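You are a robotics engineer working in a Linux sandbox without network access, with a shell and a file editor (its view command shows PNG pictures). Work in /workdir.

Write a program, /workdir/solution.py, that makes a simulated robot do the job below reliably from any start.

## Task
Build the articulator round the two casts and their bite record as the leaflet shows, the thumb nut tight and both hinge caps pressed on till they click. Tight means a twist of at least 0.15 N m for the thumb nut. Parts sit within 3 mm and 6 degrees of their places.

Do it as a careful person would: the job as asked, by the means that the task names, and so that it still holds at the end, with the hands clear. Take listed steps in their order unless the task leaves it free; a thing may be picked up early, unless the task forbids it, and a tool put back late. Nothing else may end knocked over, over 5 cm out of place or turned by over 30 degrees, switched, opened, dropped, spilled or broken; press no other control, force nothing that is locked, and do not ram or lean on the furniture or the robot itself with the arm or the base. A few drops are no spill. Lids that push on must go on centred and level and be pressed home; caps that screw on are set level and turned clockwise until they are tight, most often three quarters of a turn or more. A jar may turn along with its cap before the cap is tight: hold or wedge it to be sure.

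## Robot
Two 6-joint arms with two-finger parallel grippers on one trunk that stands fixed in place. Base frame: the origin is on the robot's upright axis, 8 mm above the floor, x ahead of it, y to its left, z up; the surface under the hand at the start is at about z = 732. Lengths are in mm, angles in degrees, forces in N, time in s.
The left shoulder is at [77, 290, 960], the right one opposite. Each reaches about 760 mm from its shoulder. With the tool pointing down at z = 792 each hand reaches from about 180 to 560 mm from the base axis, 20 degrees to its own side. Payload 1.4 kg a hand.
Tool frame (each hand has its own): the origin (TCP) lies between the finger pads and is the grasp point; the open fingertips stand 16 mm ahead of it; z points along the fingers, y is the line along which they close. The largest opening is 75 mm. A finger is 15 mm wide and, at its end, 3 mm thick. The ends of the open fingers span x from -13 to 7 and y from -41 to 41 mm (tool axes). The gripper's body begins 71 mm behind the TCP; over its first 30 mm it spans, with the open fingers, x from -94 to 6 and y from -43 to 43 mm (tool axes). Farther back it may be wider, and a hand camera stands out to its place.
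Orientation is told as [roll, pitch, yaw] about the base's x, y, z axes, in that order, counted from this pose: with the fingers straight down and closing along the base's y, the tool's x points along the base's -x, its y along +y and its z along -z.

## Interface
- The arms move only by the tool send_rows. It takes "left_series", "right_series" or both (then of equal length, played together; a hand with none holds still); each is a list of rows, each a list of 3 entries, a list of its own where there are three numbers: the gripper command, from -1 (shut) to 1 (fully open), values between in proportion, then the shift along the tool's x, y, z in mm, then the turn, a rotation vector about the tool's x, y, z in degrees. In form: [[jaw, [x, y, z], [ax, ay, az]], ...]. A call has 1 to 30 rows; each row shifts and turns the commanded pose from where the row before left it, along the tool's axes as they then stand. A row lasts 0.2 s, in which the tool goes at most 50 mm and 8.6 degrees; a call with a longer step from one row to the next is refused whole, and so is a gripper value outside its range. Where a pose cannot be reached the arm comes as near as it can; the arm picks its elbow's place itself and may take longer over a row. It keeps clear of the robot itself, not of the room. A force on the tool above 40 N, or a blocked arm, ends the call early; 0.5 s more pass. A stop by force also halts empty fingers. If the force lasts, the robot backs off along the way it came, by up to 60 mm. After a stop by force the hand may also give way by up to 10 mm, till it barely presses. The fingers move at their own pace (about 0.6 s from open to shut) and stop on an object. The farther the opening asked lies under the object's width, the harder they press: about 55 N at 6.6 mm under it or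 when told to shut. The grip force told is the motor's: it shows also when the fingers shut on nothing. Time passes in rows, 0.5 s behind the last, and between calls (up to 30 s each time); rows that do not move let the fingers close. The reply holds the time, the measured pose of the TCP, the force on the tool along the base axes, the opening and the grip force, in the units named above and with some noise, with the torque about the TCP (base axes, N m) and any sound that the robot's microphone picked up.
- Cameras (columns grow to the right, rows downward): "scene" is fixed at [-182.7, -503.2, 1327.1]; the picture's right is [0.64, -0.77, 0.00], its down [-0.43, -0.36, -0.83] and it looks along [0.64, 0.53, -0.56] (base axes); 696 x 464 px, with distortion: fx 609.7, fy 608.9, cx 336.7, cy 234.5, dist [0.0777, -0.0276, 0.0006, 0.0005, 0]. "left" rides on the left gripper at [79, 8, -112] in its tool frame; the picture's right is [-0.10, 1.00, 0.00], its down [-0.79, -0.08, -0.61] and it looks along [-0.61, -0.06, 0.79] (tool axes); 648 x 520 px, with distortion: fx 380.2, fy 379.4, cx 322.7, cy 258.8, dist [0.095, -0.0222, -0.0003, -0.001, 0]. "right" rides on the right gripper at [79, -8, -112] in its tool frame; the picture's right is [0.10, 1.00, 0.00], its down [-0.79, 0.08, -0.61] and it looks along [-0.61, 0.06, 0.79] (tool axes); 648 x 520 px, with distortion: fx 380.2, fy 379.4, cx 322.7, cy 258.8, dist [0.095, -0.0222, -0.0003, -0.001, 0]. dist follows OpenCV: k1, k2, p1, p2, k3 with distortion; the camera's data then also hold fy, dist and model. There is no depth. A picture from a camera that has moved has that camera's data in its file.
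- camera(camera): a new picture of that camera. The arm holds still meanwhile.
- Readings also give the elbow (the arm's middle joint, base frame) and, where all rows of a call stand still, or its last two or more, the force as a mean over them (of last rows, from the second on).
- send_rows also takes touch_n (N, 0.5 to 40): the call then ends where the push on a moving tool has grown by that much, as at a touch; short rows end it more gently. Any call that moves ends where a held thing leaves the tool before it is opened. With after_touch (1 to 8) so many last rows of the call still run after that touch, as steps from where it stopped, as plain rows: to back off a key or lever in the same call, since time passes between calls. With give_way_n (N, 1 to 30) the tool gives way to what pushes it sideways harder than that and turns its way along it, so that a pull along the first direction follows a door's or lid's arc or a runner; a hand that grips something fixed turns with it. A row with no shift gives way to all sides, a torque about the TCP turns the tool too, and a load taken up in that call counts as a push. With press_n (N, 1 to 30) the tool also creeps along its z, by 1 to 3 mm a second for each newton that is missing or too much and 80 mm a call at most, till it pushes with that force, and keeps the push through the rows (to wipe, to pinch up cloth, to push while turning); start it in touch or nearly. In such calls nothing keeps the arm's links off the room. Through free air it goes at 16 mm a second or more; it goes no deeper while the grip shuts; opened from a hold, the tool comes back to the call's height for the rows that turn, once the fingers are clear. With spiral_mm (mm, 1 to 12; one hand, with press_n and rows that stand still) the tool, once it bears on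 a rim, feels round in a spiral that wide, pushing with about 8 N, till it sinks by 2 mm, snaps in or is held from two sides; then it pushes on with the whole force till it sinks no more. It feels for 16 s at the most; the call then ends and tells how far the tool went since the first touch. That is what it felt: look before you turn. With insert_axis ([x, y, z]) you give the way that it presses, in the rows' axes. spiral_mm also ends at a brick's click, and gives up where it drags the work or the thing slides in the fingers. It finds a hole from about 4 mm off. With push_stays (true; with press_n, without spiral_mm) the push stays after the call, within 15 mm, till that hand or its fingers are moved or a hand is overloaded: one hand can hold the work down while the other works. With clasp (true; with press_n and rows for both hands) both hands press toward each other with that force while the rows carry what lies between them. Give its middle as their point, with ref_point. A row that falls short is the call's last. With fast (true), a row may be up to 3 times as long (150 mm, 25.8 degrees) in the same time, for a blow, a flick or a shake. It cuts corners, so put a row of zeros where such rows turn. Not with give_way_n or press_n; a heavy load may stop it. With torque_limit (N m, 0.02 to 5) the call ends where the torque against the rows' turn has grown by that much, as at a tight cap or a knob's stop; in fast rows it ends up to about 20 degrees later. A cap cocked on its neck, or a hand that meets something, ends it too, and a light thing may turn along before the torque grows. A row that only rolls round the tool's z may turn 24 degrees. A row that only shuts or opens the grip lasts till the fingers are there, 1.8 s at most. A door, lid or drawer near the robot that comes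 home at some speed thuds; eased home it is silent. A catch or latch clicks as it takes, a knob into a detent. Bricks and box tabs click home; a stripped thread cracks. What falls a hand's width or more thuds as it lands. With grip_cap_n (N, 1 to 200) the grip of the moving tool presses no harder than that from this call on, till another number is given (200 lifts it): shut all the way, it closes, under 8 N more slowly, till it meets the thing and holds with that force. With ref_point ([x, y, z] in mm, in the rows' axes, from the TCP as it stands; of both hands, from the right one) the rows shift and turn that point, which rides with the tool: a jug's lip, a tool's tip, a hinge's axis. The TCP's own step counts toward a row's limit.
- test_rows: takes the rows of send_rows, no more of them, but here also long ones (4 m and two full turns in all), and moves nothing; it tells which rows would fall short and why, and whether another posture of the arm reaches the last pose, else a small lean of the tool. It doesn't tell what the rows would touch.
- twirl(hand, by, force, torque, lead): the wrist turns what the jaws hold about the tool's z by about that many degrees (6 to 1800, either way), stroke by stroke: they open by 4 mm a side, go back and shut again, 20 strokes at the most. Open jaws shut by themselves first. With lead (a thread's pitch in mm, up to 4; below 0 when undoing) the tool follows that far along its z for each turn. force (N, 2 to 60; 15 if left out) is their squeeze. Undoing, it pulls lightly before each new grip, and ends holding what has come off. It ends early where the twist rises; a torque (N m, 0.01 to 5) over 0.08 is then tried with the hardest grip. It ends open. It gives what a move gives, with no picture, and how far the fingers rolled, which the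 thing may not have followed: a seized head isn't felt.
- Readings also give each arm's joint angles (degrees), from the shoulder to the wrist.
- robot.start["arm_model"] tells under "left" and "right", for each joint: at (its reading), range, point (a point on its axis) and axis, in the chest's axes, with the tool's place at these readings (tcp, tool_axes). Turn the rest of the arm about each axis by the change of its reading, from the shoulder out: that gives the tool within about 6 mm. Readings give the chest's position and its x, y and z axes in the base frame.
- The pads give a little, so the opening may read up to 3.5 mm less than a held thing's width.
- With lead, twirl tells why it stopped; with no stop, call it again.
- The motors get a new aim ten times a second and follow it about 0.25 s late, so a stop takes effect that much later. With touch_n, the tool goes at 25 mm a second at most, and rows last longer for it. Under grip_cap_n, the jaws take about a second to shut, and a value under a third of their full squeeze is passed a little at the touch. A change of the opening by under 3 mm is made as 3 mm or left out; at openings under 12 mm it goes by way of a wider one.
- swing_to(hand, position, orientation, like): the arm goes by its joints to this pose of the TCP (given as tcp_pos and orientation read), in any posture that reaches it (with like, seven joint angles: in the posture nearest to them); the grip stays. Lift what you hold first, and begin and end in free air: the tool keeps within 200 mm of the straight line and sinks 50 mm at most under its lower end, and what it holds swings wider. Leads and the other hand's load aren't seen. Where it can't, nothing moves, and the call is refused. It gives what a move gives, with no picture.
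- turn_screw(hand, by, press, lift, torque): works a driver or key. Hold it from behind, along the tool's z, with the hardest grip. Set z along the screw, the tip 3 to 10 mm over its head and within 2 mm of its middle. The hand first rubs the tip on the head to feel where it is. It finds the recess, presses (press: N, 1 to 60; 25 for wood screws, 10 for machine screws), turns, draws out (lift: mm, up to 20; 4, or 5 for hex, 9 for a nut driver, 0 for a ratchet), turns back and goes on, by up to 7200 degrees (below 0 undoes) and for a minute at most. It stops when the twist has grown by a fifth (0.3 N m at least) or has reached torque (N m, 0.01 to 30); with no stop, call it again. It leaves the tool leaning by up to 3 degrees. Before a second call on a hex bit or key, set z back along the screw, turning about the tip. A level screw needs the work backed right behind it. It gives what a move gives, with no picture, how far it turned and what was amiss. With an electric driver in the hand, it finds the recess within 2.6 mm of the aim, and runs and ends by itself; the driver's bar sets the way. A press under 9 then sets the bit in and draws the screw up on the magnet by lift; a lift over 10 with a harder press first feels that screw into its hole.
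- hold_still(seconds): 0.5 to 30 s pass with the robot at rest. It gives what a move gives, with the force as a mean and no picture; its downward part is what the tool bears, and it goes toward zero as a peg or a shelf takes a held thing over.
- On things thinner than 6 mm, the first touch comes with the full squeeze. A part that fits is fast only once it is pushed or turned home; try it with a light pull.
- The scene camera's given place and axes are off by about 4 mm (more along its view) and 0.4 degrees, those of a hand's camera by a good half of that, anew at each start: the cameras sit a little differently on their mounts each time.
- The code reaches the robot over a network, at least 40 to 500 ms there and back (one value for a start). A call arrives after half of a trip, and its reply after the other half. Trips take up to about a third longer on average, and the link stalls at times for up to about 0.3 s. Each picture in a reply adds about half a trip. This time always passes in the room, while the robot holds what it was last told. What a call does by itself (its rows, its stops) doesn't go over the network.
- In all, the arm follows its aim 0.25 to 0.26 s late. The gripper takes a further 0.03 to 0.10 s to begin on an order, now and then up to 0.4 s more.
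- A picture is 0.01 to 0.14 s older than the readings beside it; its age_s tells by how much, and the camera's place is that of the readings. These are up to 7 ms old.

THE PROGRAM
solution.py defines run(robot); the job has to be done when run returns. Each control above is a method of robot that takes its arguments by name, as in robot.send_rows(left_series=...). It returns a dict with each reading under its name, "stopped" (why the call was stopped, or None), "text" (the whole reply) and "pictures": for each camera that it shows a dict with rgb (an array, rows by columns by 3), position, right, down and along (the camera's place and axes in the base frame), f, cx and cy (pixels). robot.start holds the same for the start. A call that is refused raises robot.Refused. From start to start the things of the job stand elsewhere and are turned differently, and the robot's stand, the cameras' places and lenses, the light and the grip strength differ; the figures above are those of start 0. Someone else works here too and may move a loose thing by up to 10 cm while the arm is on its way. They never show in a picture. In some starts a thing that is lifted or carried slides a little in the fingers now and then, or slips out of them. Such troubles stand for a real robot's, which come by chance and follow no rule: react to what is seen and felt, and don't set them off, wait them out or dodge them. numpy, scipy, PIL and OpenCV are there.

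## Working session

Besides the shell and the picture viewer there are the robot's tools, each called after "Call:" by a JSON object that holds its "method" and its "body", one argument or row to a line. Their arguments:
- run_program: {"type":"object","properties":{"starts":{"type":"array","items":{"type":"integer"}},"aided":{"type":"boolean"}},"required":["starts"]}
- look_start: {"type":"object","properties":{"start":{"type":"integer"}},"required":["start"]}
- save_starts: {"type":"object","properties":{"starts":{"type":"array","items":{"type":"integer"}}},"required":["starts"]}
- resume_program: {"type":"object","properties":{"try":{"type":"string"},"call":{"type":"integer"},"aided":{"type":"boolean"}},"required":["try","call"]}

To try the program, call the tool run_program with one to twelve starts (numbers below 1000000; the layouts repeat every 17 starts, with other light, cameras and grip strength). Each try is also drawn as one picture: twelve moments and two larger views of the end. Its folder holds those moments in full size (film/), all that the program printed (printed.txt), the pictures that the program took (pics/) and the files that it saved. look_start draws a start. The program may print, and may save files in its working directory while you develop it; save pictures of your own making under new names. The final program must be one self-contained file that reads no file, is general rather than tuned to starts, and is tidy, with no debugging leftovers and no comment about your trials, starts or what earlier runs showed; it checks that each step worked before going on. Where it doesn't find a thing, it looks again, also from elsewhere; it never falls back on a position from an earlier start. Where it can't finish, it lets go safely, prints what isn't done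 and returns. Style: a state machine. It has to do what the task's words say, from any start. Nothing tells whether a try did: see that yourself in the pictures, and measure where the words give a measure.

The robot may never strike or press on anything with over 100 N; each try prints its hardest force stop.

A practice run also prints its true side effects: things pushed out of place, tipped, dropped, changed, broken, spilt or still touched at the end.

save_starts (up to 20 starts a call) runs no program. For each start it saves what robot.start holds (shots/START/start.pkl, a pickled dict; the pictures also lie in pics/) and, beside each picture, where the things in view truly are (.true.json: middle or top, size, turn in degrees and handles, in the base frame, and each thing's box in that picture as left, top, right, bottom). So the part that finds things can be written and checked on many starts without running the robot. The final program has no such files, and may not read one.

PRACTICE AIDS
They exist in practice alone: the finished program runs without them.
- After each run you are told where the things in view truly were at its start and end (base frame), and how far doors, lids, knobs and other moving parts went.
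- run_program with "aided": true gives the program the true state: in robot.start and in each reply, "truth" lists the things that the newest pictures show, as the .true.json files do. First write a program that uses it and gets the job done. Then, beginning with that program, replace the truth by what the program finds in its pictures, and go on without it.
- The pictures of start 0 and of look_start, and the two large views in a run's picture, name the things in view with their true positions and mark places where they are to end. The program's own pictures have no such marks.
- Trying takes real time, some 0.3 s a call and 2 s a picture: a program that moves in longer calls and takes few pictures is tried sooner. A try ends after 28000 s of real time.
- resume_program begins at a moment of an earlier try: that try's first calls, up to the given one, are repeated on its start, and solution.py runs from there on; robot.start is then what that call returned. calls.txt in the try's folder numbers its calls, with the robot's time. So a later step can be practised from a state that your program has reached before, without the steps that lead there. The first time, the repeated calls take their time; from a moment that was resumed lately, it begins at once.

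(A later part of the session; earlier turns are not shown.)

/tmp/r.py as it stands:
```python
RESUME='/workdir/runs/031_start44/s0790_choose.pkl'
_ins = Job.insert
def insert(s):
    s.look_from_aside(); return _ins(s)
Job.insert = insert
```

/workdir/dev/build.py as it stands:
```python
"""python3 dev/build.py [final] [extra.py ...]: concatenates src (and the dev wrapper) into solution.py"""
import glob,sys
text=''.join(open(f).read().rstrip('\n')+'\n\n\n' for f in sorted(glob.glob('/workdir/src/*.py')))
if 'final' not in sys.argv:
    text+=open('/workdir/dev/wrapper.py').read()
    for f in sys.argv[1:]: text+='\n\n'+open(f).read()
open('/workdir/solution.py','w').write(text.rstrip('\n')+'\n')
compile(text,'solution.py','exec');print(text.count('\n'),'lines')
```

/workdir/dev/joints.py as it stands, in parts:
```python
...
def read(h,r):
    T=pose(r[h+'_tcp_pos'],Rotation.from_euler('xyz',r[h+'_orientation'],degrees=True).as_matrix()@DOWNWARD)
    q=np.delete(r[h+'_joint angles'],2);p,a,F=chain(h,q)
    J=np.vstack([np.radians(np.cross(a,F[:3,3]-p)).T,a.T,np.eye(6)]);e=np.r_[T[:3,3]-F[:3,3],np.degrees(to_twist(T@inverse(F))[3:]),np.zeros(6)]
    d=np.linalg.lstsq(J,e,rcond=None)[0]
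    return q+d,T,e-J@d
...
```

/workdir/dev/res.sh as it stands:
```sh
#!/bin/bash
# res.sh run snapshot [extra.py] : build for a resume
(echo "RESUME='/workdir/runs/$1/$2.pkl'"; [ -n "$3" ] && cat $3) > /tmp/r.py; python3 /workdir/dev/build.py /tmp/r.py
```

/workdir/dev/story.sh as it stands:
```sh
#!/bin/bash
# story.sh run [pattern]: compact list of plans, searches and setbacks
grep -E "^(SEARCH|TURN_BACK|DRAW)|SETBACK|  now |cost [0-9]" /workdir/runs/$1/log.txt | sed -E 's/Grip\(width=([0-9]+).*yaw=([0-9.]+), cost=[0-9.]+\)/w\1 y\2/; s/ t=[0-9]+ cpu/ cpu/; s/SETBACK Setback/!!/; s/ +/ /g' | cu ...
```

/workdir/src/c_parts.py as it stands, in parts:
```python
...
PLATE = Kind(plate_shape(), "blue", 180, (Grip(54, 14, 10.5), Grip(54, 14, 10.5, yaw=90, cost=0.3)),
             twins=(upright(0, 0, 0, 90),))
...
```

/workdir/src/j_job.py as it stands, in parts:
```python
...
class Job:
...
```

```bash
cd /workdir && cat src/h_world.py
```

```text
# ---------------------------------------------------------------------------
# Finding the things and keeping track of them
# ---------------------------------------------------------------------------

MODEL_ERROR = spread(0.15, 0.1)
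CAMERA_ERROR = spread(0.5, 0.15)
ANYWHERE = spread([40, 40, 0.15], [0.15, 0.15, 15])
NUDGED = spread([4, 4, 0.1], [0.1, 0.1, 5])
PLAY = spread([1.5, 1.5, 0.5], [0.8, 0.8, 2])
SLID = spread(3, 5)
TUMBLED = spread(5, [10, 10, 6])
LYING = spread([5, 5, 0.5], [1, 1, 6])
SLIDING = spread([6, 0.3, 7], [1.5, 9, 1.5])
LEVEL = spread([1e3, 1e3, 0.6], [0.9, 0.9, 1e3])
GOOD_FIT, SURE_FIT = 0.5, 0.8


def carried(doubt, frame):
    """A doubt about a frame, in the axes that the frame is given in."""
    return adjoint(frame) @ doubt @ adjoint(frame).T


def in_fingers(rest, doubt):
    return carried(doubt, inverse(rest) @ pose(PAD))


def about_middle(shape, rest, doubt):
    return carried(doubt, pose(shape.middle, rest[:3, :3].T))


class Thing(Node):
    def __init__(self, belief, name, kind, seat=(0, 0, 0), base=None):
        self.name, self.kind, self.shape, self.seat, self.base = name, kind, kind.shape, pose(seat), base
        self.found = self.fallen = self.set_on = self.fastened = False
        self.best_score = self.lead_over_twins = 0.0
        self.mishaps = collections.Counter()
        super().__init__(belief, None, np.eye(4), np.zeros((6, 6)))

    def attach(self, parent, rest, doubt):
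        super().attach(parent, rest, self.possible(doubt))

    def possible(self, doubt):
        """A round thing's turn about its own axis neither shows nor matters."""
        keep = np.array([1, 1, 1, 1, 1, self.kind.period != ROUND])
        return doubt * keep * keep[:, None]

    def unsettle(self):
        self.belief.loosen(self, self.slack, 1.0)

    @property
    def slack(self):
        """How it may have moved unnoticed."""
        steady = self.loose and not self.leaning
        return self.possible(PLAY if self.done else about_middle(self.shape, self.rest, NUDGED) if steady else SLID)

    @property
    def loose(self):
        """Whether it rests on the bench, rather than in the fingers or in another thing."""
        return self.parent.parent is None

    @property
    def leaning(self):
        return self.fallen and apply(self.rest - self.shape.laid_down(self.rest), self.shape.skin)[:, 2].max() > 3

    def lie_flat(self):
        """A fallen part that leans on nothing lies flat on the bench, whatever a picture seems to say."""
        if self.fallen and self.loose and not self.leaning:
            flat = self.shape.laid_down(self.rest)
            self.belief.learn(self.parent, self, flat, np.linalg.inv(about_middle(self.shape, flat, LEVEL / 4)))

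    @property
    def middle(self):
        return apply(self.placed, self.shape.middle)

    @property
    def sought(self):
        """Whether to look out for it: it is missing, or what was taken for it has never fitted very well."""
        doubtful = not self.found or (self.loose and self.best_score < SURE_FIT)
        return doubtful and not self.fallen and self.name not in IN_STAND

    @property
    def done(self):
        return self.set_on and (self.fastened or self.kind not in (NUT, CAP))

    @property
    def meeting(self):
        """The point of it at which it meets what it goes onto."""
        return self.kind.lead + max(self.base.seat[2, 3] - self.seat[2, 3], 0) * UP

    def centred(self, at):
        """The pose, shifted onto the middle of what the part goes onto."""
        return shifted(at, apply(self.base.placed @ inverse(self.base.seat) @ self.seat - at, self.meeting) * [1, 1, 0])

    def misfit(self, place):
        """The shift of its middle, its turn and its tilt, counted from a place."""
        off = inverse(place) @ self.placed
        turn = 0.0 if self.kind.period == ROUND else wrap(yaw_of(off), self.kind.period)
        return self.middle - apply(place, self.shape.middle), turn, tilt_of(off)

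    def sits(self, place, limits):
        shift, turn, tilt = self.misfit(place)
        if self.kind in (NUT, CAP) and not self.fastened:
            shift, tilt = (shift - np.clip(shift[2], 0, self.kind.proud - 1) * UP) * [0.45, 0.45, 1], tilt / 2
        return norm(shift) < limits[0] and np.hypot(turn, tilt) < limits[1]

    def turns(self, first=0.0):
        return np.array([upright(0, 0, 0, first + yaw) for yaw in np.arange(0, 360, self.kind.period)])


class World:
    def __init__(self, robot):
        self.robot, self.belief = robot, Belief()
        self.bench = Node(self.belief, None, pose((0, 0, 738)), spread([0, 0, 15], [0.03, 0.03, 0]))
        self.left, self.right = self.hands = [Hand(robot, self.belief, name) for name in SIDE]
        self.left.other, self.right.other = self.right, self.left
        self.frame, self.leaflet, self.stand = fixtures = [
            Thing(self.belief, *named) for named in (("frame", FRAME), ("leaflet", LEAFLET), ("stand", STAND))]
        self.named = {thing.name: thing for thing in fixtures}
        for name, kind, seat, base in STEPS:
            self.named[name] = Thing(self.belief, name, kind, seat, self.named[base])
        self.things = list(self.named.values())
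        self.parts = self.things[len(fixtures):]
        self.site = None

    def study_fingers(self, hand):
        """Finds how the camera sits on its mount from the outlines of the fingers."""
        fit = Fit(hand.picture(), finger_outlines(hand.gap), *self.belief.expect(hand.camera, hand.tool), reach=20)
        if fit.score > GOOD_FIT:
            self.belief.learn(hand.camera, hand.tool, fit.at, fit.information, fit.pull)

    def look(self, hand):
        sight = Sight(self, hand, hand.picture())
        sight.study()
        return sight

    def settle(self, part, placed):
        """Takes a part that has fallen to be where it was found."""
        if part.kind.reversible and tilt_of(placed) > 90:
            placed = placed @ pose(part.shape.middle, rot("x", 180)) @ pose(-part.shape.middle)
        parent = next((holder for holder, place in self.sockets(part)
                       if norm(apply(placed - holder.placed @ place, part.kind.lead) * [1, 1, 0.4]) < 8
                       and tilt_of(placed) < 20), self.bench)
        part.found = part.fallen = True
        part.attach(parent, inverse(parent.placed) @ placed, spread(1.5, 2))
        part.lie_flat()

    def laid_down(self, shape, placed):
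        return self.bench.placed @ shape.laid_down(inverse(self.bench.placed) @ placed)

    def sockets(self, part):
        """What the part can be stuck into, and where."""
        holes = [(self.stand, turn @ pose(IN_STAND[part.name])) for turn in self.stand.turns() if part.name in IN_STAND]
        return holes + [(self.frame, other.seat) for other in self.parts if other.kind is part.kind]

    def solids(self, but):
        return [planes for thing in self.things if thing.found and but not in (thing, thing.parent)
                for planes in screens_of(thing.shape, thing.placed)]

    def vacant(self, thing, position):
        """Whether the thing could lie there: over the bench, and not where another thing is."""
        return self.on_bench(position) and outside(self.solids(thing), position) > 2

    def jostle(self, share=0.1):
        """The frame and all that is on it may have shifted under a touch, but seated parts stay level and together."""
        self.belief.loosen(self.frame, NUDGED / 200, 1.0)
        for part in self.parts:
            if part.parent is self.frame:
                self.belief.loosen(part, part.possible(share * PLAY), 1.0)
            if part.done:
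                level = upright(*part.rest[:2, 3], part.seat[2, 3], yaw_of(part.rest))
                self.belief.learn(self.frame, part, level, np.linalg.inv(LEVEL))
                sideways = adjoint(pose(-part.meeting))[:2] / part.kind.play
                self.belief.learn(part.base, part, inverse(part.base.placed) @ part.centred(part.placed), sideways.T @ sideways)

    def place_of(self, part):
        """Where the leaflet draws the part."""
        return self.frame.placed @ part.seat

    def seat_of(self, part):
        return part.centred(self.place_of(part))

    def on_bench(self, positions):
        if self.site is None:
            return (np.abs(positions[..., :2] - [475, 0]) < [275, 500]).all(-1)
        return (np.abs(apply(inverse(self.site), positions)[..., :2] - [75, -25]) < [295, 495]).all(-1)


class Sight:
    """What one picture tells of the world."""

    def __init__(self, world, hand, view):
        self.world, self.belief, self.hand, self.camera, self.view = world, world.belief, hand, hand.camera, view
        self.eye, self.gripper = hand.camera.placed, gripper_shape(round(hand.gap))
        self.confirmed, self.screened = {}, []

    def study(self):
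        """Learns from the surest fits first, so that they guide the others."""
        world = self.world
        fits = {thing: self.fit(thing) for thing in world.things if thing.found and self.in_view(thing)}
        for thing in sorted(fits, key=lambda thing: -fits[thing].score * min(fits[thing].support, 40) ** 0.25):
            if fits[thing].seen > 0.15:
                self.track(thing)
        self.screened = [thing for thing, fit in fits.items() if fit.seen < 0.25]
        for thing in world.things:
            if thing.sought and (thing is world.frame or world.frame.parent):
                self.find(thing)

    @property
    def shows_articulator(self):
        frame = self.world.frame
        return frame.found and any(thing is frame or thing.set_on for thing in self.confirmed)

    def in_view(self, thing):
        middle = apply(inverse(self.eye), thing.middle)
        return middle[2] > 30 and norm(middle[:2]) - thing.shape.radius < middle[2]

    def screens(self, thing, at):
        """The solids that may hide the thing, in the camera's axes."""
        screens = screens_of(self.gripper, inverse(self.camera.rest))
        middle, back, other_hand = apply(at, thing.shape.middle), inverse(self.eye), self.hand.other
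        others = [(other.shape, at @ other.rest if other.parent is thing else back @ other.placed)
                  for other in self.world.things if other is not thing and other.found]
        for shape, other_at in others + [(gripper_shape(round(other_hand.gap)), back @ other_hand.tool.placed)]:
            there = apply(other_at, shape.middle)
            if norm(unit(there) - unit(middle)) < shape.radius / norm(there) + thing.shape.radius / norm(middle) + 0.05:
                screens += screens_of(shape, other_at)
        return screens

    def fit(self, thing, slack=None):
        expected, doubt = self.belief.expect(self.camera, thing)
        return self.fit_near(thing, expected, doubt if slack is None else 3 * doubt + slack)

    def fit_near(self, thing, expected, doubt):
        """The best fit within the doubt, by way of a search where that spans more than a few pixels."""
        shape, view, doubt, screens = thing.shape, self.view, doubt + MODEL_ERROR, self.screens(thing, expected)
        fits = [Fit(view, shape, expected, doubt, screens, 5)]
        if fits[0].seen > 0.15 and fits[0].score < 0.93:
            blur, guesses = fits[0].outline.variants(expected, doubt)
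            if blur > 2:
                starts = search(view, shape, guesses, screens, 2 * int(min(1.5 * blur + 2, 45)), thing.kind.colour, 2)
                fits += [Fit(view, shape, expected, doubt, screens, 6, start) for _, start in starts]
        return max(fits, key=lambda fit: fit.merit)

    def track(self, thing):
        fit = self.fit(thing)
        held = thing.parent is self.hand.tool
        if fit.seen > 0.35 and (fit.score < 0.8 or held):
            slack = thing.possible(in_fingers(thing.rest, SLIDING)) if held else thing.slack
            moved = self.fit_slidden(thing, slack) if held else self.fit(thing, slack)
            if moved.merit > fit.merit + 0.08 and moved.score > GOOD_FIT + 0.05 and moved.seen > 0.3:
                self.belief.loosen(thing, slack, 1.0)
                fit = moved
        if fit.score > GOOD_FIT and fit.seen > 0.2:
            self.learn(thing, fit)
        elif thing.loose and fit.seen > 0.5 and fit.score < 0.3 and thing is not self.world.leaflet:
            thing.found = False
        if thing.kind.twins and thing.loose and fit.score > 0.35 and fit.seen > 0.2:
            self.tell_from_twins(thing, fit.at)

    def tell_from_twins(self, thing, at):
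        """Adds up the evidence, picture by picture, for the pose against those that look much like it."""
        own, *others = (Fit(self.view, thing.shape, at @ twin, 10 * MODEL_ERROR, self.screens(thing, at @ twin), 4).evidence
                        for twin in (np.eye(4), *thing.kind.twins))
        thing.lead_over_twins = leads = 0.8 * thing.lead_over_twins + own - np.array(others)
        if leads.min() < 0:
            thing.attach(thing.parent, thing.rest @ thing.kind.twins[leads.argmin()], NUDGED / 4)
            thing.lead_over_twins = -leads.min()

    def fit_slidden(self, thing, slack):
        """A held thing slides down along the pads and turns about the line between them."""
        expected, doubt = self.belief.expect(self.camera, thing)
        screens, down = self.screens(thing, expected), self.hand.tool.placed[2, :3] * [-1, 0, -1]
        guesses = [inverse(self.camera.rest) @ pose(PAD, rot("y", turn)) @ pose(slide * down - PAD) @ thing.rest
                   for turn in (-36, -27, -19, -12, -7, -3, 0, 3, 7, 12, 19, 27, 36) for slide in range(-4, 21, 4)]
        starts = [start for _, start in search(self.view, thing.shape, guesses, screens, 8, thing.kind.colour, 4)]
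        fits = [Fit(self.view, thing.shape, expected, doubt + slack + MODEL_ERROR, screens, 6, start)
                for start in starts + [expected]]
        return max(fits, key=lambda fit: fit.merit)

    def learn(self, thing, fit):
        error = MODEL_ERROR * (100 if thing is self.world.leaflet else 25 if thing.fallen and thing.loose else 1)
        self.belief.learn(self.camera, thing, fit.at, fit.information, fit.pull, error)
        thing.lie_flat()
        self.eye, thing.best_score = self.camera.placed, max(thing.best_score, fit.score)
        self.confirmed[thing] = fit.score

    def find(self, thing):
        """Looks for a thing that stands upright anywhere on the bench."""
        world, finds = self.world, []
        bench, doubt = self.belief.expect(self.camera, world.bench)
        score, seen = (0.45, 0.2) if thing is world.leaflet else (0.6, 0.6)
        score, reaches = (SURE_FIT, (12, 24, 36)) if world.site is None else (thing.best_score + 0.1 if thing.found else score, (8,))
        for rest, reach in itertools.product(self.proposals(thing)[:10], reaches):
            prior = carried(doubt, inverse(rest)) + thing.possible(ANYWHERE) + MODEL_ERROR
            fit = Fit(self.view, thing.shape, bench @ rest, prior, self.screens(thing, bench @ rest), reach)
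            if fit.score > score and fit.seen > seen and self.coloured(thing, fit):
                finds.append((fit, rest))
        if not finds:
            return
        fit, rest = max(finds, key=lambda find: find[0].score)
        thing.attach(world.bench, rest, ANYWHERE)
        thing.found, thing.best_score, thing.lead_over_twins = True, 0.0, 0.0
        self.learn(thing, fit)
        if thing.kind.twins:
            self.tell_from_twins(thing, fit.at)
        if world.site is None:
            world.site = thing.placed
        if thing is world.stand:
            self.fill_stand()

    def coloured(self, thing, fit):
        inner = (fit.outline.pixels - 3 * fit.outline.normals)[fit.outline.contour]
        return not thing.kind.colour or self.view.sample(inner[None], self.view.colour(thing.kind.colour)).mean() > 0.3

    def proposals(self, thing, stances=(np.eye(4),), floors=(0,)):
        """Poses, at these heights over the bench, in which the thing would fit the picture, the likeliest first."""
        world, shape, found = self.world, thing.shape, []
        bench, reach = inverse(self.eye) @ world.bench.placed, 16 + 2 * int(min(shape.radius / 12, 14))
        spots = self.behind_frame if thing is world.leaflet else self.blobs if thing.kind.colour else self.sweep
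        for stance in stances:
            for rests in spots(thing, bench, stance, floors):
                guesses = [bench @ rest @ stance for rest in rests]
                for score, start in search(self.view, shape, guesses, self.screens(thing, guesses[0]), reach, thing.kind.colour, 3):
                    start = start @ inverse(stance)
                    position = self.on_plane(bench, start[:3, 3], rests[0][2, 3])
                    found.append((score, upright(*position, yaw_of(inverse(bench) @ start)) @ stance))
        return [rest for _, rest in sorted(found, key=lambda item: -item[0])]

    def explain(self, but):
        """Marks the gripper and the edges of all known things in the view."""
        known = self.gripper_mask()
        for thing in self.world.things:
            if thing.found and thing is not but:
                at = inverse(self.eye) @ thing.placed
                outline = Outline(self.view, thing.shape, at, self.screens(thing, at), None)
                half = outline.normals[:, ::-1] * [1, -1] * outline.length[:, None] / 2
                dashes = np.stack([outline.pixels - half, outline.pixels + half], 1).round().astype(np.int32)
                cv2.polylines(known, dashes, False, 1, 8 if thing is self.world.leaflet else 4)
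        self.view.explain(known)

    def strokes(self):
        """The rays to both ends of each straight edge in the picture that is not explained."""
        view = self.view
        ends = cv2.createLineSegmentDetector().detect(cv2.cvtColor(view.rgb, cv2.COLOR_RGB2GRAY))[0].reshape(-1, 2, 2)
        explained = view.sample(np.linspace(ends[:, 0], ends[:, 1], 12), view.explained).mean(0) > 0.7
        return view.rays(ends).reshape(-1, 2, 3)[(norm(ends[:, 0] - ends[:, 1]) > 20) & ~explained] @ self.eye[:3, :3].T

    def support(self, points):
        """How clearly the picture shows an edge along each column of points."""
        pixels = self.view.project(apply(inverse(self.eye), points))
        bins = direction_bins((pixels[-1] - pixels[0])[:, ::-1] * [1, -1])
        x, y = np.clip(pixels.round().astype(int), -1, [self.view.width, self.view.height]).T + SEARCH_PAD
        return np.array(self.view.edges)[bins[:, None], y, x].mean(1)

    def gripper_mask(self):
        mask = np.zeros(self.view.rgb.shape[:2], np.uint8)
        for corners in self.gripper.corners:
            hull = cv2.convexHull(self.view.project(apply(inverse(self.camera.rest), corners)).astype(np.int32))
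            cv2.polylines(cv2.fillConvexPoly(mask, hull, 1), [hull], True, 1, 9)
        return mask

    def fill_stand(self):
        """The posts and the pin stand in the stand's holes; each is confirmed before it is gripped."""
        world = self.world
        nearer = min(world.stand.turns(), key=lambda turn: norm(apply(world.stand.placed @ turn, IN_STAND["left post"])
                                                                - world.frame.middle))
        for name, hole in IN_STAND.items():
            thing = world.named[name]
            if thing.parent in (None, world.stand):
                lean = 2.0 if thing.kind is PIN else 0.5
                thing.attach(world.stand, nearer @ pose(hole), spread([0.4, 0.4, 0.3], [lean, lean, 1.5]))
                thing.found = True

    @staticmethod
    def on_plane(bench, ray, height):
        """Where a ray meets the level plane at a height over the bench, in the bench's axes."""
        eye, way = inverse(bench)[:3, 3], ray @ bench[:3, :3]
        return eye + way * (height - eye[2]) / min(way[2], -1e-6)

    def behind_frame(self, *_):
        site = inverse(self.world.bench.placed) @ self.world.site
        yield [site @ upright(x, y, 0, yaw) for x in range(190, 320, 30) for y in range(-120, 121, 40) for yaw in (-4, 0, 4)]

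    def blobs(self, thing, bench, stance, floors):
        """For each patch of the thing's colour and size, the ways in which it might lie there."""
        world, shape = self.world, thing.shape
        mask = (self.view.colour(thing.kind.colour) > 0.5) * (1 - self.gripper_mask())
        mask = cv2.morphologyEx(mask, cv2.MORPH_OPEN, np.ones((3, 3), np.uint8))
        _, _, stats, centres = cv2.connectedComponentsWithStats(mask)
        middle, solids, found = apply(stance, shape.middle)[2], world.solids(thing), []
        for area, ray in zip(stats[1:, cv2.CC_STAT_AREA], self.view.rays(centres)[1:]):
            for floor in floors:
                position = self.on_plane(bench, ray, floor + middle)
                size = shape.radius * self.view.focal[0] / max(apply(bench, position)[2], 1)
                there = apply(world.bench.placed, position)
                if 0.3 < area / size ** 2 < 5 and world.vacant(thing, there):
                    if not floor or outside(solids, there - middle * UP) < 8:
                        yaws = thing.kind.yaws(stance, 15 if shape.radius < 60 else 7.5)
                        found.append((-area, [upright(*position[:2], floor, yaw) for yaw in yaws]))
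        return [rests for _, rests in sorted(found, key=lambda item: item[0])[:8]]

    def sweep(self, thing, bench, *_, cell=1.5):
        """The likeliest places of a flat thing's outline, in the picture redrawn as if taken from straight above."""
        middle = thing.shape.middle[2]
        y, x = np.mgrid[-560:660:cell, 180:860:cell].astype(np.float32)
        pixels = self.view.project(apply(bench, np.stack([x, y, np.full_like(x, 2 * middle)], -1)))
        rows, columns = np.nonzero(self.view.inside(pixels))
        if not len(rows):
            return []
        window = np.s_[rows.min():rows.max() + 1, columns.min():columns.max() + 1]
        x, y, pixels = x[window], y[window], pixels[window]
        shown = padded(self.view.inside(pixels).astype(np.float32), 0)
        maps = [layer * shown for layer in edge_maps(self.view.sample(pixels))]
        points, _, outward, _, contour = thing.shape.seen_from(1e4 * UP + 1)
        chosen = np.flatnonzero(contour)[::max(1, contour.sum() // 60)]
        found = []
        for yaw in np.arange(0, thing.kind.period, 4):
            turn = rot("z", yaw).T
            offsets = np.round(points[chosen] @ turn / cell).astype(int) + SEARCH_PAD
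            score = sum(maps[b][row:row + x.shape[0]:2, column:column + x.shape[1]:2]
                        for b, (column, row, _) in zip(direction_bins(outward[chosen] @ turn), offsets))
            _, top, _, (column, row) = cv2.minMaxLoc(score)
            position = np.array([x[2 * row, 2 * column], y[2 * row, 2 * column], middle])
            if top > 0.4 * len(chosen) and self.world.vacant(thing, apply(self.world.bench.placed, position)):
                found.append((-top, [upright(*position[:2], 0, yaw)]))
        return [rests for _, rests in sorted(found, key=lambda item: item[0])[:4]]
```

```bash
cd /workdir && cat src/g_hand.py; cat dev/x_move.py | head -60; ls runs/044_start1002/*.pkl | tail -50 | xargs -n1 basename | tr '\n' ' '
```

```text
# ---------------------------------------------------------------------------
# Moving a soft arm exactly: commands lead the joints by their friction and load
# ---------------------------------------------------------------------------

class Setback(Exception):
    """A step did not work."""


CAMERA_MOUNT = {"left": from_twist([80.49, 7.14, -111.49, -0.4973, -0.54676, 1.60152]),
                "right": from_twist([79.49, -6.96, -111.98, -0.53443, -0.48377, 1.41511])}
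STIFFNESS = np.radians([80, 80, 80, 10, 10, 10])              # N m per degree
FRICTION = np.array([0.3, 0.45, 0.2, 0.55, 0.6, 0.6])         # degrees that a moving joint trails
FRICTION_BY_WEIGHT = np.array([0, 1.0, 0.52, 0.3, 0, 0])      # and more, the more weight it bears
SMALLEST_STEP = np.array([0.25, 0.17, 0.6, 0.14, 0.15, 0.5])  # degrees; smaller steps are lost in stick and slip
NO_FORCE = np.zeros(3)


class Hand:
    def __init__(self, robot, belief, name):
        self.robot, self.name = robot, name
        self.reply = robot.start
        self.linkage = Linkage(belief, name, self.read_joints())
        self.tool = Node(belief, self.linkage, np.eye(4), spread(0.5, 0.1))
        self.camera = Node(belief, self.tool, CAMERA_MOUNT[name], spread(2.5, 0.25))
        self.told_mount = inverse(self.read_pose()) @ View(robot.start["pictures"][name]).told
        self.command, self.load, self.roughness = self.joints, np.zeros(6), np.ones(6)
        self.opening, self.squeeze = WIDE_OPEN, 30.0
        self.in_step, self.sounds = False, []
        self.other = None

    def reading(self, what):
        return np.array(self.reply[f"{self.name}_{what}"], float)

    def read_pose(self):
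        turn = Rotation.from_euler("xyz", self.reading("orientation"), degrees=True)
        return pose(self.reading("tcp_pos"), turn.as_matrix() @ DOWNWARD)

    def read_joints(self):
        """The joint angles, with the rounding of their readings taken out by way of the pose's."""
        joints, told = np.delete(self.reading("joint angles"), 2), self.read_pose()
        points, axes, tool = chain(self.name, joints)
        slopes = np.c_[np.radians(np.cross(axes, tool[:3, 3] - points)), axes, np.eye(6)].T
        misses = np.r_[told[:3, 3] - tool[:3, 3], np.degrees(to_twist(told @ inverse(tool))[3:]), np.zeros(6)]
        return joints + np.linalg.lstsq(slopes, misses, rcond=None)[0]

    @property
    def joints(self):
        return self.linkage.joints

    @property
    def gap(self):
        return float(self.reading("finger_gap"))

    @property
    def blocked(self):
        return norm(self.reading("ft_force")) > 12

    def joints_for(self, tool):
        return self.linkage.joints_for(tool @ inverse(self.tool.rest))

    def tool_at(self, joints):
        return self.linkage.tool_at(joints) @ self.tool.rest

    def friction_at(self, joints):
        return self.roughness * (FRICTION + FRICTION_BY_WEIGHT * np.abs(levers(joints)))

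    def take(self, reply):
        self.reply = reply
        self.sounds += re.findall("snap|click|pop", str(reply.get("heard")))
        self.linkage.follow(self.read_joints())

    def picture(self):
        view = View(self.robot.camera(camera=self.name)["pictures"][self.name])
        self.linkage.follow(backward(self.name, view.told @ inverse(self.told_mount)))
        return view

    def synchronise(self):
        """Makes the commanded pose a known one; rows only tell steps from it."""
        if self.in_step:
            return
        here = self.read_pose()
        try:
            self.take(self.robot.swing_to(hand=self.name, position=self.reading("tcp_pos").tolist(),
                                          orientation=self.reading("orientation").tolist()))
            self.in_step = True
        except self.robot.Refused:
            return
        self.command = backward(self.name, here)

    def rows_to(self, command):
        for count in itertools.count(1):
            poses = [forward(self.name, joints) for joints in np.linspace(self.command, command, count + 1)]
            steps = np.array([to_twist(inverse(a) @ b) for a, b in zip(poses, poses[1:])])
            if norm(steps[:, :3]).max() < 48 and norm(steps[:, 3:]).max() < np.radians(8.4):
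                self.command, jaw = command, 2 * self.opening / WIDE_OPEN - 1
                return [[jaw, step[:3].tolist(), np.degrees(step[3:]).tolist()] for step in steps]

    def send(self, commands):
        rows = [row for command in commands for row in self.rows_to(command)]
        for first in range(0, len(rows), 30):
            series = {f"{self.name}_series": rows[first:first + 30]}
            self.take(self.robot.send_rows(**series, grip_cap_n=self.squeeze))
            reasons = [f"{key}: {text}" for key, text in self.reply.items()
                       if text and (key.startswith("stopped") or "out of reach" in key)]
            if reasons:
                self.command, self.in_step = self.joints, False
                raise Setback(reasons[0])

    def follow(self, path, force=NO_FORCE, point=PAD, free=True):
        """Goes through these joint angles and comes to rest, all the while pushing with the force at a point of the tool."""
        before, path = self.joints, np.vstack([self.joints, path, *[path[-1]] * 3])
        way, friction = np.tanh(np.diff(path[:-3], axis=0) / 0.02), self.friction_at(path[-1])
        lead = friction * np.vstack([0.8 * way[0], way, way[-1], way[-1], 0.4 * way[-1]])
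        if force.any():
            lead += [self.lead_for(joints, point, force) for joints in path]
        self.send(path + self.load + lead)
        if free and not self.blocked:
            steady = np.abs(way[-3:].mean(0)) > 0.95
            short = np.clip(path[-1] - self.joints, -1, 1) * steady * np.where(np.abs(path[-1] - before) > 1.5, 1, 0.6)
            self.load = np.clip(self.load + 0.55 * short, -2.5, 2.5)
            self.roughness = np.clip(self.roughness + 0.15 * short * way[-1] / friction, 0.7, 1.6)

    def line(self, start, goal, pace):
        """Joint angles along a straight way between two sets of them, pace mm apart."""
        a, b = self.tool_at(start), self.tool_at(goal)
        count = int(max(norm(b[:3, 3] - a[:3, 3]), 4 * np.abs(goal - start).max()) / pace) + 1
        swung = np.linspace(start, goal, count + 1)[1:]
        straight = np.array([self.joints_for(pose(position, self.tool_at(joints)[:3, :3]))
                             for joints, position in zip(swung, np.linspace(a[:3, 3], b[:3, 3], count + 1)[1:])])
        return straight if min(map(leeway, straight)) > -1 else swung

    def glide(self, goal, pace=8.0, free=True):
        joints = self.joints_for(goal)
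        if leeway(joints) < -4:
            raise Setback("the arm does not reach there")
        self.follow(self.line(self.joints, joints, pace), free=free)

    def missing(self, goal, point):
        """The shift of a point of the tool, and the turn, that would bring the tool to the goal."""
        here = self.tool.placed
        return np.r_[apply(goal, point) - apply(here, point), to_twist(goal @ inverse(here))[3:]]

    def lead_for(self, joints, point, force, twist=0.0):
        """The lead of the joints for a force at a point of the tool and a twist about the upright."""
        torques = joint_torques(self.name, joints, force, apply(forward(self.name, joints), point))
        return (torques + twist * chain(self.name, joints)[1][:, 2]) / STIFFNESS

    def step_to(self, goal, point, slack=1.0):
        """The joints' step to a goal near by; where the elbow or the trunk joint would jump, the wrist makes up for it."""
        twists = self.linkage.twists(self.joints)
        twists[:3] += np.cross(twists[3:].T, apply(self.tool.placed, point)).T
        weights, missing, moving = np.array([1, 1, 0.6, 30, 30, 50]), self.missing(goal, point), np.ones(6, bool)
        for joint in (2, 0, 0):
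            step = np.linalg.lstsq(weights[:, None] * twists * moving, weights * missing, rcond=1e-6)[0]
            moving[joint] = abs(step[joint]) > SMALLEST_STEP[joint]
        moving &= np.abs(step) > SMALLEST_STEP * [1, slack, 1, slack, slack, slack]
        return moving * (step + np.sign(step) * JOINT_PLAY + self.linkage.play)

    def creep(self, goal, point, force=NO_FORCE, free=True):
        path = np.linspace(self.joints, self.joints + self.step_to(goal, point), 3)[1:]
        self.follow(path, force, point, free)

    def settle(self, goal, point=PAD, slack=1.0):
        for _ in range(6):
            step = self.step_to(goal, point, slack)
            if not step.any():
                return
            if np.abs(step).max() > 3:
                self.glide(goal)
            else:
                self.creep(goal, point)
            if self.blocked:
                self.relax()
                raise Setback("the hand has met something")

    def lean(self, path, push, point=PAD, twist=0.0):
        """Aims at these joint angles in turn, pushing down at a point of the tool and twisting clockwise."""
        commands = [joints + self.load + self.lead_for(joints, point, -push * UP, -twist) for joints in path]
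        self.send(commands if len(commands) > 1 else [(self.command + commands[0]) / 2, commands[0]])

    def relax(self):
        self.lean([self.joints], 0.0)

    def set_jaws(self, opening, squeeze=None):
        self.opening, self.squeeze = float(np.clip(opening, 0, WIDE_OPEN)), squeeze or self.squeeze
        self.send([self.command] * (3 if opening else 7))


# test harness: the believed frame / stand is shifted, as if the real one had been moved
import random
def _shove(job, thing, rng):
    w = job.world
    for _ in range(200):
        a = rng.uniform(0, 6.3); d = rng.uniform(30, 100); by = np.array([np.cos(a) * d, np.sin(a) * d, 0]); yaw = rng.uniform(-15, 15)
        new = shifted(thing.rest, by) @ upright(0, 0, 0, yaw); sk = apply(w.bench.placed @ new, thing.shape.skin)
        if outside(w.solids(thing), sk).min() > 10 and w.on_bench(sk).all() and by[0] < 20: break
    thing.rest = new; print('SHOVE', thing.name, by.round(), round(yaw)); log('  SETBACK (none) SHOVE', thing.name, by.round(), round(yaw))
_bring, _plan = Job.bring, Job.plan
def bring(self):
    rng = random.Random(int(self.robot.start['left_tcp_pos'][0] * 10))
    if self.part.name in rng.sample(['incisal table', 'mounting plate', 'lower cast', 'bite record', 'left post', 'arm'], 2) and not hasattr(self.part, 'shoved') and not self.move.stopover:
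        self.part.shoved = True; _shove(self, self.world.frame, random.Random(rng.random() + len(self.part.name)))
    return _bring(self)
def plan(self):
    rng = random.Random(int(self.robot.start['left_tcp_pos'][1] * 10))
    if self.part.name == rng.choice(['left post', 'right post']) and not hasattr(self.world, 'shoved'):
        self.world.shoved = True; _shove(self, self.world.stand, rng)
    if self.part.kind is NUT: return self.finish
    return _plan(self)
Job.bring, Job.plan = bring, plan
calls.pkl s0042_choose.pkl s0061_lift.pkl s0074_recover.pkl s0080_insert.pkl s0100_choose.pkl s0100_search.pkl s0104_choose.pkl s0121_recover.pkl s0122_choose.pkl s0122_search.pkl s0126_choose.pkl s0130_recover.pkl s0131_choose.pkl s0131_search.pkl s0135_choose.pkl s0140_recover.pkl s0141_choose.pkl s0141_search.pkl s0146_choose.pkl s0150_recover.pkl s0151_choose.pkl s0151_search.pkl s0155_choose.pkl s0159_recover.pkl s0160_choose.pkl s0160_search.pkl s0164_choose.pkl s0168_recover.pkl s0169_choose.pkl s0169_search.pkl s0173_choose.pkl s0177_recover.pkl s0182_choose.pkl s0186_recover.pkl s0187_choose.pkl s0187_search.pkl s0191_choose.pkl s0195_recover.pkl s0202_choose.pkl s0206_recover.pkl start.pkl 
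```

```bash
cd /workdir && cat dev/wrapper.py | head -120; dev/story.sh 044_start1002 | head -40; sed -n 70,78p runs/044_start1002/calls.txt | cut -c1-150
```

```text
# ---- development wrapper: logging only ----
import pickle, time, traceback, io, os
np.set_printoptions(suppress=True, linewidth=220, precision=2)
RESUME = None
_log = []
_T0 = time.process_time()
def log(*a):
    _log.append(' '.join(('%.2f' % x if isinstance(x, float) else str(x)) for x in a))
def tw(a):
    return to_twist(a) * [1, 1, 1, 57.3, 57.3, 57.3]
class Spy:
    def __init__(s, robot):
        s.r = robot; s.start = robot.start; s.Refused = robot.Refused; s.n = 0; s.pics = 0; s.calls = []; s.truth = {}; s.clock = 0; s.last = robot.start
    def __getattr__(s, name):
        f = getattr(s.r, name)
        def g(**k):
            try: rep = f(**k)
            except s.Refused as e:
                log('   REFUSED', name, e); raise
            s.n += 1; s.pics += name == 'camera'
            s.calls.append((name, k, {a: b for a, b in rep.items() if a != 'pictures'}))
            if name == 'camera': s.truth = rep.get('truth', [])
            if 'clock' in rep: s.clock = rep['clock']; s.last = rep
            odd = {a: b for a, b in rep.items() if b and not a.startswith(('left_', 'right_', 'chest', 'left joints', 'right joints')) and a not in ('text', 'truth', 'pictures', 'clock')}
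            if odd: log('   #%d' % s.n, name, odd)
            return rep
        return g
_study = Sight.study; _fit = Sight.fit; _learn = Sight.learn; _track = Sight.track
def study(s):
    s.fits = {}; s.learned = {}; t = time.process_time()
    before = {x: (x.found, s.belief.expect(s.camera, x)[0]) for x in s.world.things if x.parent}
    _study(s); out = s.confirmed
    spy = s.world.robot
    im = (255 * (s.view.rgb[..., ::-1] / 255.) ** .8).astype(np.uint8); im = cv2.resize(im, None, fx=1.5, fy=1.5, interpolation=cv2.INTER_CUBIC)
    words = []
    for x, f in {**s.fits, **s.learned}.items():
        if f.seen < 0.2: continue
        words.append('%s%s %d/%d' % ('' if x in out else '!', ('+' if x in out and not before.get(x, [0])[0] else '') + x.name[0] + x.name.split()[-1][:3], f.score * 100, f.seen * 100))
        o = f.outline; miss, clear = o.misses(f.at, .7)
        for p, m, c in zip(s.view.project(apply(f.at, o.points)), miss, clear):
            q = (p + .5) * 1.5 - .5
            cv2.circle(im, (int(q[0] * 16), int(q[1] * 16)), 9, ((0, 255, 0) if x in out else (0, 255, 255)) if abs(m) < 1 and c > .3 else (0, 0, 255), -1, cv2.LINE_AA, 4)
    cv2.imwrite('v%04d.jpg' % spy.n, im[::-1, ::-1], [cv2.IMWRITE_JPEG_QUALITY, 88])
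    log('  look #%d p%d %s %.1fs' % (spy.n, spy.pics, s.hand.name[0], time.process_time() - t), ', '.join(words))
    for x in (s.world.frame, JOB.part):
        if x in out and x in before: log('      surprise', x.name, tw(inverse(before[x][1]) @ s.belief.expect(s.camera, x)[0]))
    if JOB.part and JOB.part.kind is NUT and not JOB.held and JOB.part.parent is s.world.frame: log('      NUT', *[tw(inverse(s.world.frame.placed @ x.seat) @ x.placed).round(1) for x in (JOB.part, s.world.named['arm'], s.world.named['upper cast'], s.world.named['bite record'])])
    if JOB.held: log('      to target', tw(inverse(JOB.target) @ JOB.part.placed))
    return out
def fit(s, thing, *a):
    f = _fit(s, thing, *a)
    if not a: s.fits[thing] = f
    return f
def learn(s, thing, f):
    s.learned[thing] = f; return _learn(s, thing, f)
Sight.study, Sight.fit, Sight.learn = study, fit, learn
_creep = Hand.creep; _follow = Hand.follow; _jaws = Hand.set_jaws
D6 = np.array([1, 1, 1, 57.3, 57.3, 57.3])
def creep(s, goal, point, push=NO_FORCE, free=True, **k):
    a = s.missing(goal, point) * D6; q = s.joints; _creep(s, goal, point, push, free, **k)
    log('    creep #%d' % s.robot.n, a.round(1), '->', (s.missing(goal, point) * D6).round(1), 'dq', (s.joints - q).round(2), 'F', s.reading('ft_force'), *(['push %.1f h %.2f' % (norm(push), JOB.height)] if JOB.held and not free else ['force', push.round(1)] if push.any() else []))
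def follow(s, path, *a, **k):
    _follow(s, path, *a, **k)
    if len(path) > 2: log('    follow #%d' % s.robot.n, s.name[0], len(path), s.tool.placed[:3, 3].round(0), 'q', s.joints.round(0), 'err', s.joints - path[-1], 'load', s.load, 'fr', s.friction_at(s.joints))
_send = Hand.send
def send(s, c, **k):
    import sys
    who = sys._getframe(2).f_code.co_name; a = s.tool.placed; _send(s, c, **k)
    if who in ('tighten', 'press'): log('    %s #%d' % (who, s.robot.n), 'moved', (-s.missing(a, PAD) * D6).round(1), 'lag6 %.2f' % (s.command - s.joints - s.load)[5], 'F', s.reading('ft_force'), 'T', s.reading('torque'), s.gap)
Hand.send = send
def jaws(s, *a, **k):
    _jaws(s, *a, **k); log('    jaws #%d' % s.robot.n, a, s.gap, s.reading('grip_force'), 'F', s.reading('ft_force'))
Hand.creep, Hand.follow, Hand.set_jaws = creep, follow, jaws
_CONST = lambda: {k: v for k, v in globals().items() if isinstance(v, (Kind, type)) and getattr(v, '__module__', None) == Kind.__module__}
class _P(pickle.Pickler):
    def persistent_id(s, o):
        if isinstance(o, Spy): return 'robot'
        if not hasattr(s, 'ids'):
            s.ids = {id(v): k for k, v in _CONST().items()}; s.ids.update({id(v.shape): k + '.shape' for k, v in _CONST().items() if isinstance(v, Kind)})
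        return s.ids.get(id(o))
class _U(pickle.Unpickler):
    def persistent_load(s, k): return s.spy if k == 'robot' else eval(k)
    def load(s):
        j = super().load()
        for x in j.world.things:
            x.best_score = getattr(x, 'best_score', 1.0)
        for h in j.world.hands: h.roughness = getattr(h, 'roughness', np.ones(6))
        return j
def snapshot(job, name):
    for h in job.world.hands: h.reply = {k: v for k, v in h.reply.items() if k != 'pictures'}
    with open('s%04d_%s.pkl' % (job.robot.n, name), 'wb') as f: _P(f, 1).dump(job)
def _state(name):
    f = getattr(Job, name)
    @functools.wraps(f)
    def g(s):
        log('%s %s #%d t=%.0f cpu=%.0f' % (name.upper(), s.part.name if s.part else '', s.robot.n, s.robot.clock, time.process_time() - _T0))
        if name in SNAP: snapshot(s, name)
        try: out = f(s)
        except Exception as e:
            log('  SETBACK', repr(e)); raise
        finally: open('log.txt', 'w').write('\n'.join(_log) + '\n')
        if name in ('plan', 'look_ahead', 'make_room') and out == s.approach: log('   ', s.part.name, s.move.hand.name, s.move.grip, 'tilt %.0f cost %.1f' % (s.move.tilt, s.move.cost), 'stopover' if s.move.stopover else '')
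        if name in ('make_room', 'press') and s.touch: log('    touch', s.touch.hand.name, 'cost %.1f lean %.0f' % (s.touch.cost, 180 - tilt_of(s.touch.attitude)), s.touch.shift)
        if name in ('search', 'draw') and s.part.parent: log('    now', s.part.found, s.part.middle, 'tilt %.0f' % tilt_of(s.part.placed))
        if name == 'verify': log('    seat error', tw(inverse(s.world.frame.placed @ s.part.seat) @ s.part.placed))
        if name in ('survey', 'finish'):
            for x in s.world.things: log('   ', x.name, x.found, x.done, x.middle.round(1), '%.1f %.1f' % (wrap(yaw_of(x.placed) - 90), tilt_of(x.placed)))
            if name == 'finish':
                for x in s.world.parts: log('    MISFIT', x.name, tw(inverse(s.world.place_of(x)) @ x.placed).round(1))
            log('    bench', s.world.bench.placed[2, 3])
        return out
    setattr(Job, name, g)
SNAP = ('choose', 'search', 'lift', 'insert', 'tighten', 'recover', 'inspect')
STATES = 'prepare start_afresh survey search look_again choose look_ahead make_room draw turn_back bring plan approach grip lift carry insert true_up release verify reach_nut grip_nut straighten_cast slacken tighten open_nut centre_arm press check_cap put_down recover inspect finish'.split()
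def run(robot):
    global JOB
    for n in STATES:
        if hasattr(Job, n): _state(n)
    spy = Spy(robot); pickle.dump({k: v for k, v in robot.start.items() if k != 'pictures'}, open('start.pkl', 'wb'))
    try:
 incisal table right w30 y0.0 tilt 49 cost 9.3 | SETBACK (none) SHOVE frame [-21. 48. 0.] -10| !!('the frame is not where it was')|TURN_BACK incisal table #76 cpu=15|SEARCH frame #100 cpu=16| now True [ 443.72 -306. 747.54] tilt 0| touch right cost 4.1 lean 48 [ 6.95 -39.39 0. ]|DRAW incisal table #104 cpu=23| !!('it did not follow the fingers')|SEARCH incisal table #122 cpu=24| now True [676.88 -61.39 743.01] tilt 0| touch right cost 3.8 lean 48 [ -6.95 -39.39 0. ]|DRAW incisal table #126 cpu=29| !!('it is not under the fingers')|SEARCH incisal table #131 cpu=29| now True [676.94 -61.36 742.99] tilt 0| incisal table right w30 y0.0 tilt 44 cost 11.1 | !!('it is no longer there')|SEARCH incisal table #141 cpu=31| now True [676.97 -61.39 742.98] tilt 0| incisal table right w30 y0.0 tilt 49 cost 11.6 | !!('it is no longer there')|SEARCH incisal table #151 cpu=33| now True [676.93 -61.33 742.97] tilt 0| touch right cost 3.8 lean 48 [ -6.95 -39.39 0. ]|DRAW incisal table #155 cpu=38| !!('it is not under the fingers')|SEARCH incisal table #160 cpu=39| now True [676.84 -61.32 742.96] tilt 0| touch right cost 3.8 lean 48 [ -6.95 -39.39 0. ]|DRAW incisal table #164 cpu=45| !!('it is not under the fingers')|SEARCH incisal table #169 cpu=45| now True [676.81 -61.61 742.95] tilt 0| incisal table right w30 y0.0 tilt 44 cost 12.9 | !!('it is no longer there')| incisal table right w30 y0.0 tilt 49 cost 13.5 | !!('it is no longer there')|SEARCH incisal table #187 cpu=48| now True [676.66 -61.55 742.94] tilt 0| touch right cost 3.7 lean 48 [ -6.95 -39.39 0. ]|DRAW incisal table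 #191 cpu=55| !!('it is not under the fingers')| incisal table right w30 y0.0 tilt 44 cost 18.4 | !!('it is no longer there')|
70 153.5 s send_rows
71 157.2 s send_rows
72 159.9 s send_rows
73 160.1 s camera
74 167.8 s send_rows
75 169.9 s send_rows
76 170.1 s camera
77 172.8 s send_rows
78 178.8 s send_rows
```

```bash
cd /workdir && cat > /tmp/stop.py <<'E'
_plan = Job.plan
def plan(self):
    if self.part.kind is PLATE: return self.finish
    return _plan(self)
Job.plan = plan
E
grep -n "^[A-Z_]* = Kind" src/c_parts.py | cut -c1-60; sed -n 120,160p dev/wrapper.py
```

```text
177:FRAME = Kind(frame_shape(), "black")
178:LEAFLET = Kind(leaflet_shape(), twins=(upright(0, 100.5,
179:STAND = Kind(Shape(3, "wood").prism(rectangle(-25, 25, 7
180:INCISAL_TABLE = Kind(incisal_table_shape(), "ivory", ROU
181:PLATE = Kind(plate_shape(), "blue", 180, (Grip(54, 14, 1
183:LOWER_CAST = Kind(lower_cast_shape(), "yellow", 360, bot
184:RECORD = Kind(record_shape(), "purple", 360, both_ways(G
186:UPPER_CAST = Kind(upper_cast_shape(), "green", 360, both
188:POST = Kind(post_shape(), None, 180, (Grip(18, 78, 72), 
189:ARM = Kind(arm_shape(), None, 360, both_ways(Grip(26, 6,
190:NUT = Kind(nut_shape(), "brass", ROUND, (Grip(24, 7, 3),
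191:CAP = Kind(cap_shape(), "red", ROUND, (Grip(27, 7.5, 3.5
192:PIN = Kind(pin_shape(), None, ROUND, (Grip(18, 104, 97),
    try:
        if RESUME:
            u = _U(open(RESUME, 'rb')); u.spy = spy; JOB = u.load()
            n, name = os.path.basename(RESUME)[1:-4].split('_', 1); spy.n = int(n)
            JOB.prepare = getattr(JOB, name)
        else: JOB = Job(spy)
        JOB.run()
    except Exception: log(traceback.format_exc()); print(traceback.format_exc()[-700:])
    open('log.txt', 'w').write('\n'.join(_log) + '\n'); pickle.dump(spy.calls, open('calls.pkl', 'wb'))
    print('calls %d pics %d clock %.0f cpu %.0f' % (spy.n, spy.pics, spy.clock, time.process_time() - _T0))
```

```bash
cd /workdir && dev/res.sh 044_start1002 s0121_recover /tmp/stop.py && python3 -c "import ast;ast.parse(open('solution.py').read())"
```

```text
2805 lines
```

Call:
{"method": "resume_program", "body": {
  "try": "044_start1002",
  "call": 121,
  "aided": true
}}

```text
start 1002: the program ran to its end; ended at 895 s after 246 calls; force stops 0; side effects: none; picture: runs/045_start1002/film.png
truly, at the start (base frame, mm): incisal table middle [678.0, -54.0, 745.0], turned 15.0 degrees; mounting plate middle [590.0, -162.0, 744.0], turned -48.0 degrees; yellow lower cast middle [504.0, -100.0, 754.0], turned 129.0 degrees; bite record middle [563.0, -16.0, 739.0], turned 45.0 degrees; green upper cast middle [646.0, -224.0, 764.0], turned -129.0 degrees; fork post middle [393.0, -525.0, 801.0], turned -126.0 degrees; fork post middle [334.0, -606.0, 801.0], turned -126.0 degrees; articulator arm middle [298.0, -416.0, 740.0], turned -121.0 degrees; incisal pin middle [363.0, -567.0, 796.0], turned -126.0 degrees; hinge cap middle [431.0, -633.0, 741.0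], turned 174.0 degrees; hinge cap middle [202.0, -519.0, 741.0], turned 32.0 degrees; thumb nut middle [191.0, -672.0, 741.0], turned -29.0 degrees; disinfectant spray bottle trigger middle [138.0, -855.0, 1084.0], turned to -0.0 degrees (shut 0.0, open 20.0); disinfectant spray bottle middle [118.0, -879.0, 1016.0], turned -131.0 degrees; post stand middle [364.0, -566.0, 749.0], turned -126.0 degrees
truly, at the end (base frame, mm): incisal table middle [403.0, -266.0, 755.0], turned -63.0 degrees; mounting plate middle [590.0, -162.0, 744.0], turned -48.0 degrees; yellow lower cast middle [501.0, -106.0, 753.0], turned 131.0 degrees; bite record middle [563.0, -16.0, 739.0], turned 45.0 degrees; green upper cast middle [646.0, -224.0, 764.0], turned -129.0 degrees; fork post middle [393.0, -525.0, 801.0], turned -126.0 degrees; fork post middle [334.0, -606.0, 801.0], turned -126.0 degrees; articulator arm middle [298.0, -416.0, 740.0], turned -121.0 degrees; incisal pin middle [363.0, -567.0, 796.0], turned -126.0 degrees; hinge cap middle [431.0, -633.0, 741.0], turned 174.0 degrees; hinge cap middle [202.0, -519.0, 741.0], turned 32.0 degrees; thumb nut middle [191.0, -672.0, 741.0], turned -29.0 degrees; articulator frame middle [450.0, -306.0, 748.0], turned -131.0 degrees; post stand middle [364.0, -566.0, 749.0], turned -126.0 degrees; articulator leaflet middle [640.0, -470.0, 866.0], turned -131.0 degrees
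truly, parts that move: disinfectant spray bottle trigger turns from 0 (shut) to 20 (open) degrees: -0 at the start, -0 to -0 on the way, -0 at the end
draw, incisal table: it did not follow the fingers
draw, incisal table: it did not follow the fingers
draw, incisal table: it did not follow the fingers
not done: the mounting plate is not fitted
not done: the lower cast is not fitted
not done: the bite record is not fitted
not done: the upper cast is not fitted
not done: the left post is not fitted
not done: the right post is not fitted
not done: the arm is not fitted
not done: the thumb nut is not fitted
not done: the left cap is not fitted
not done: the right cap is not fitted
not done: the incisal pin is not fitted
calls 367 pics 59 clock 895 cpu 86
```

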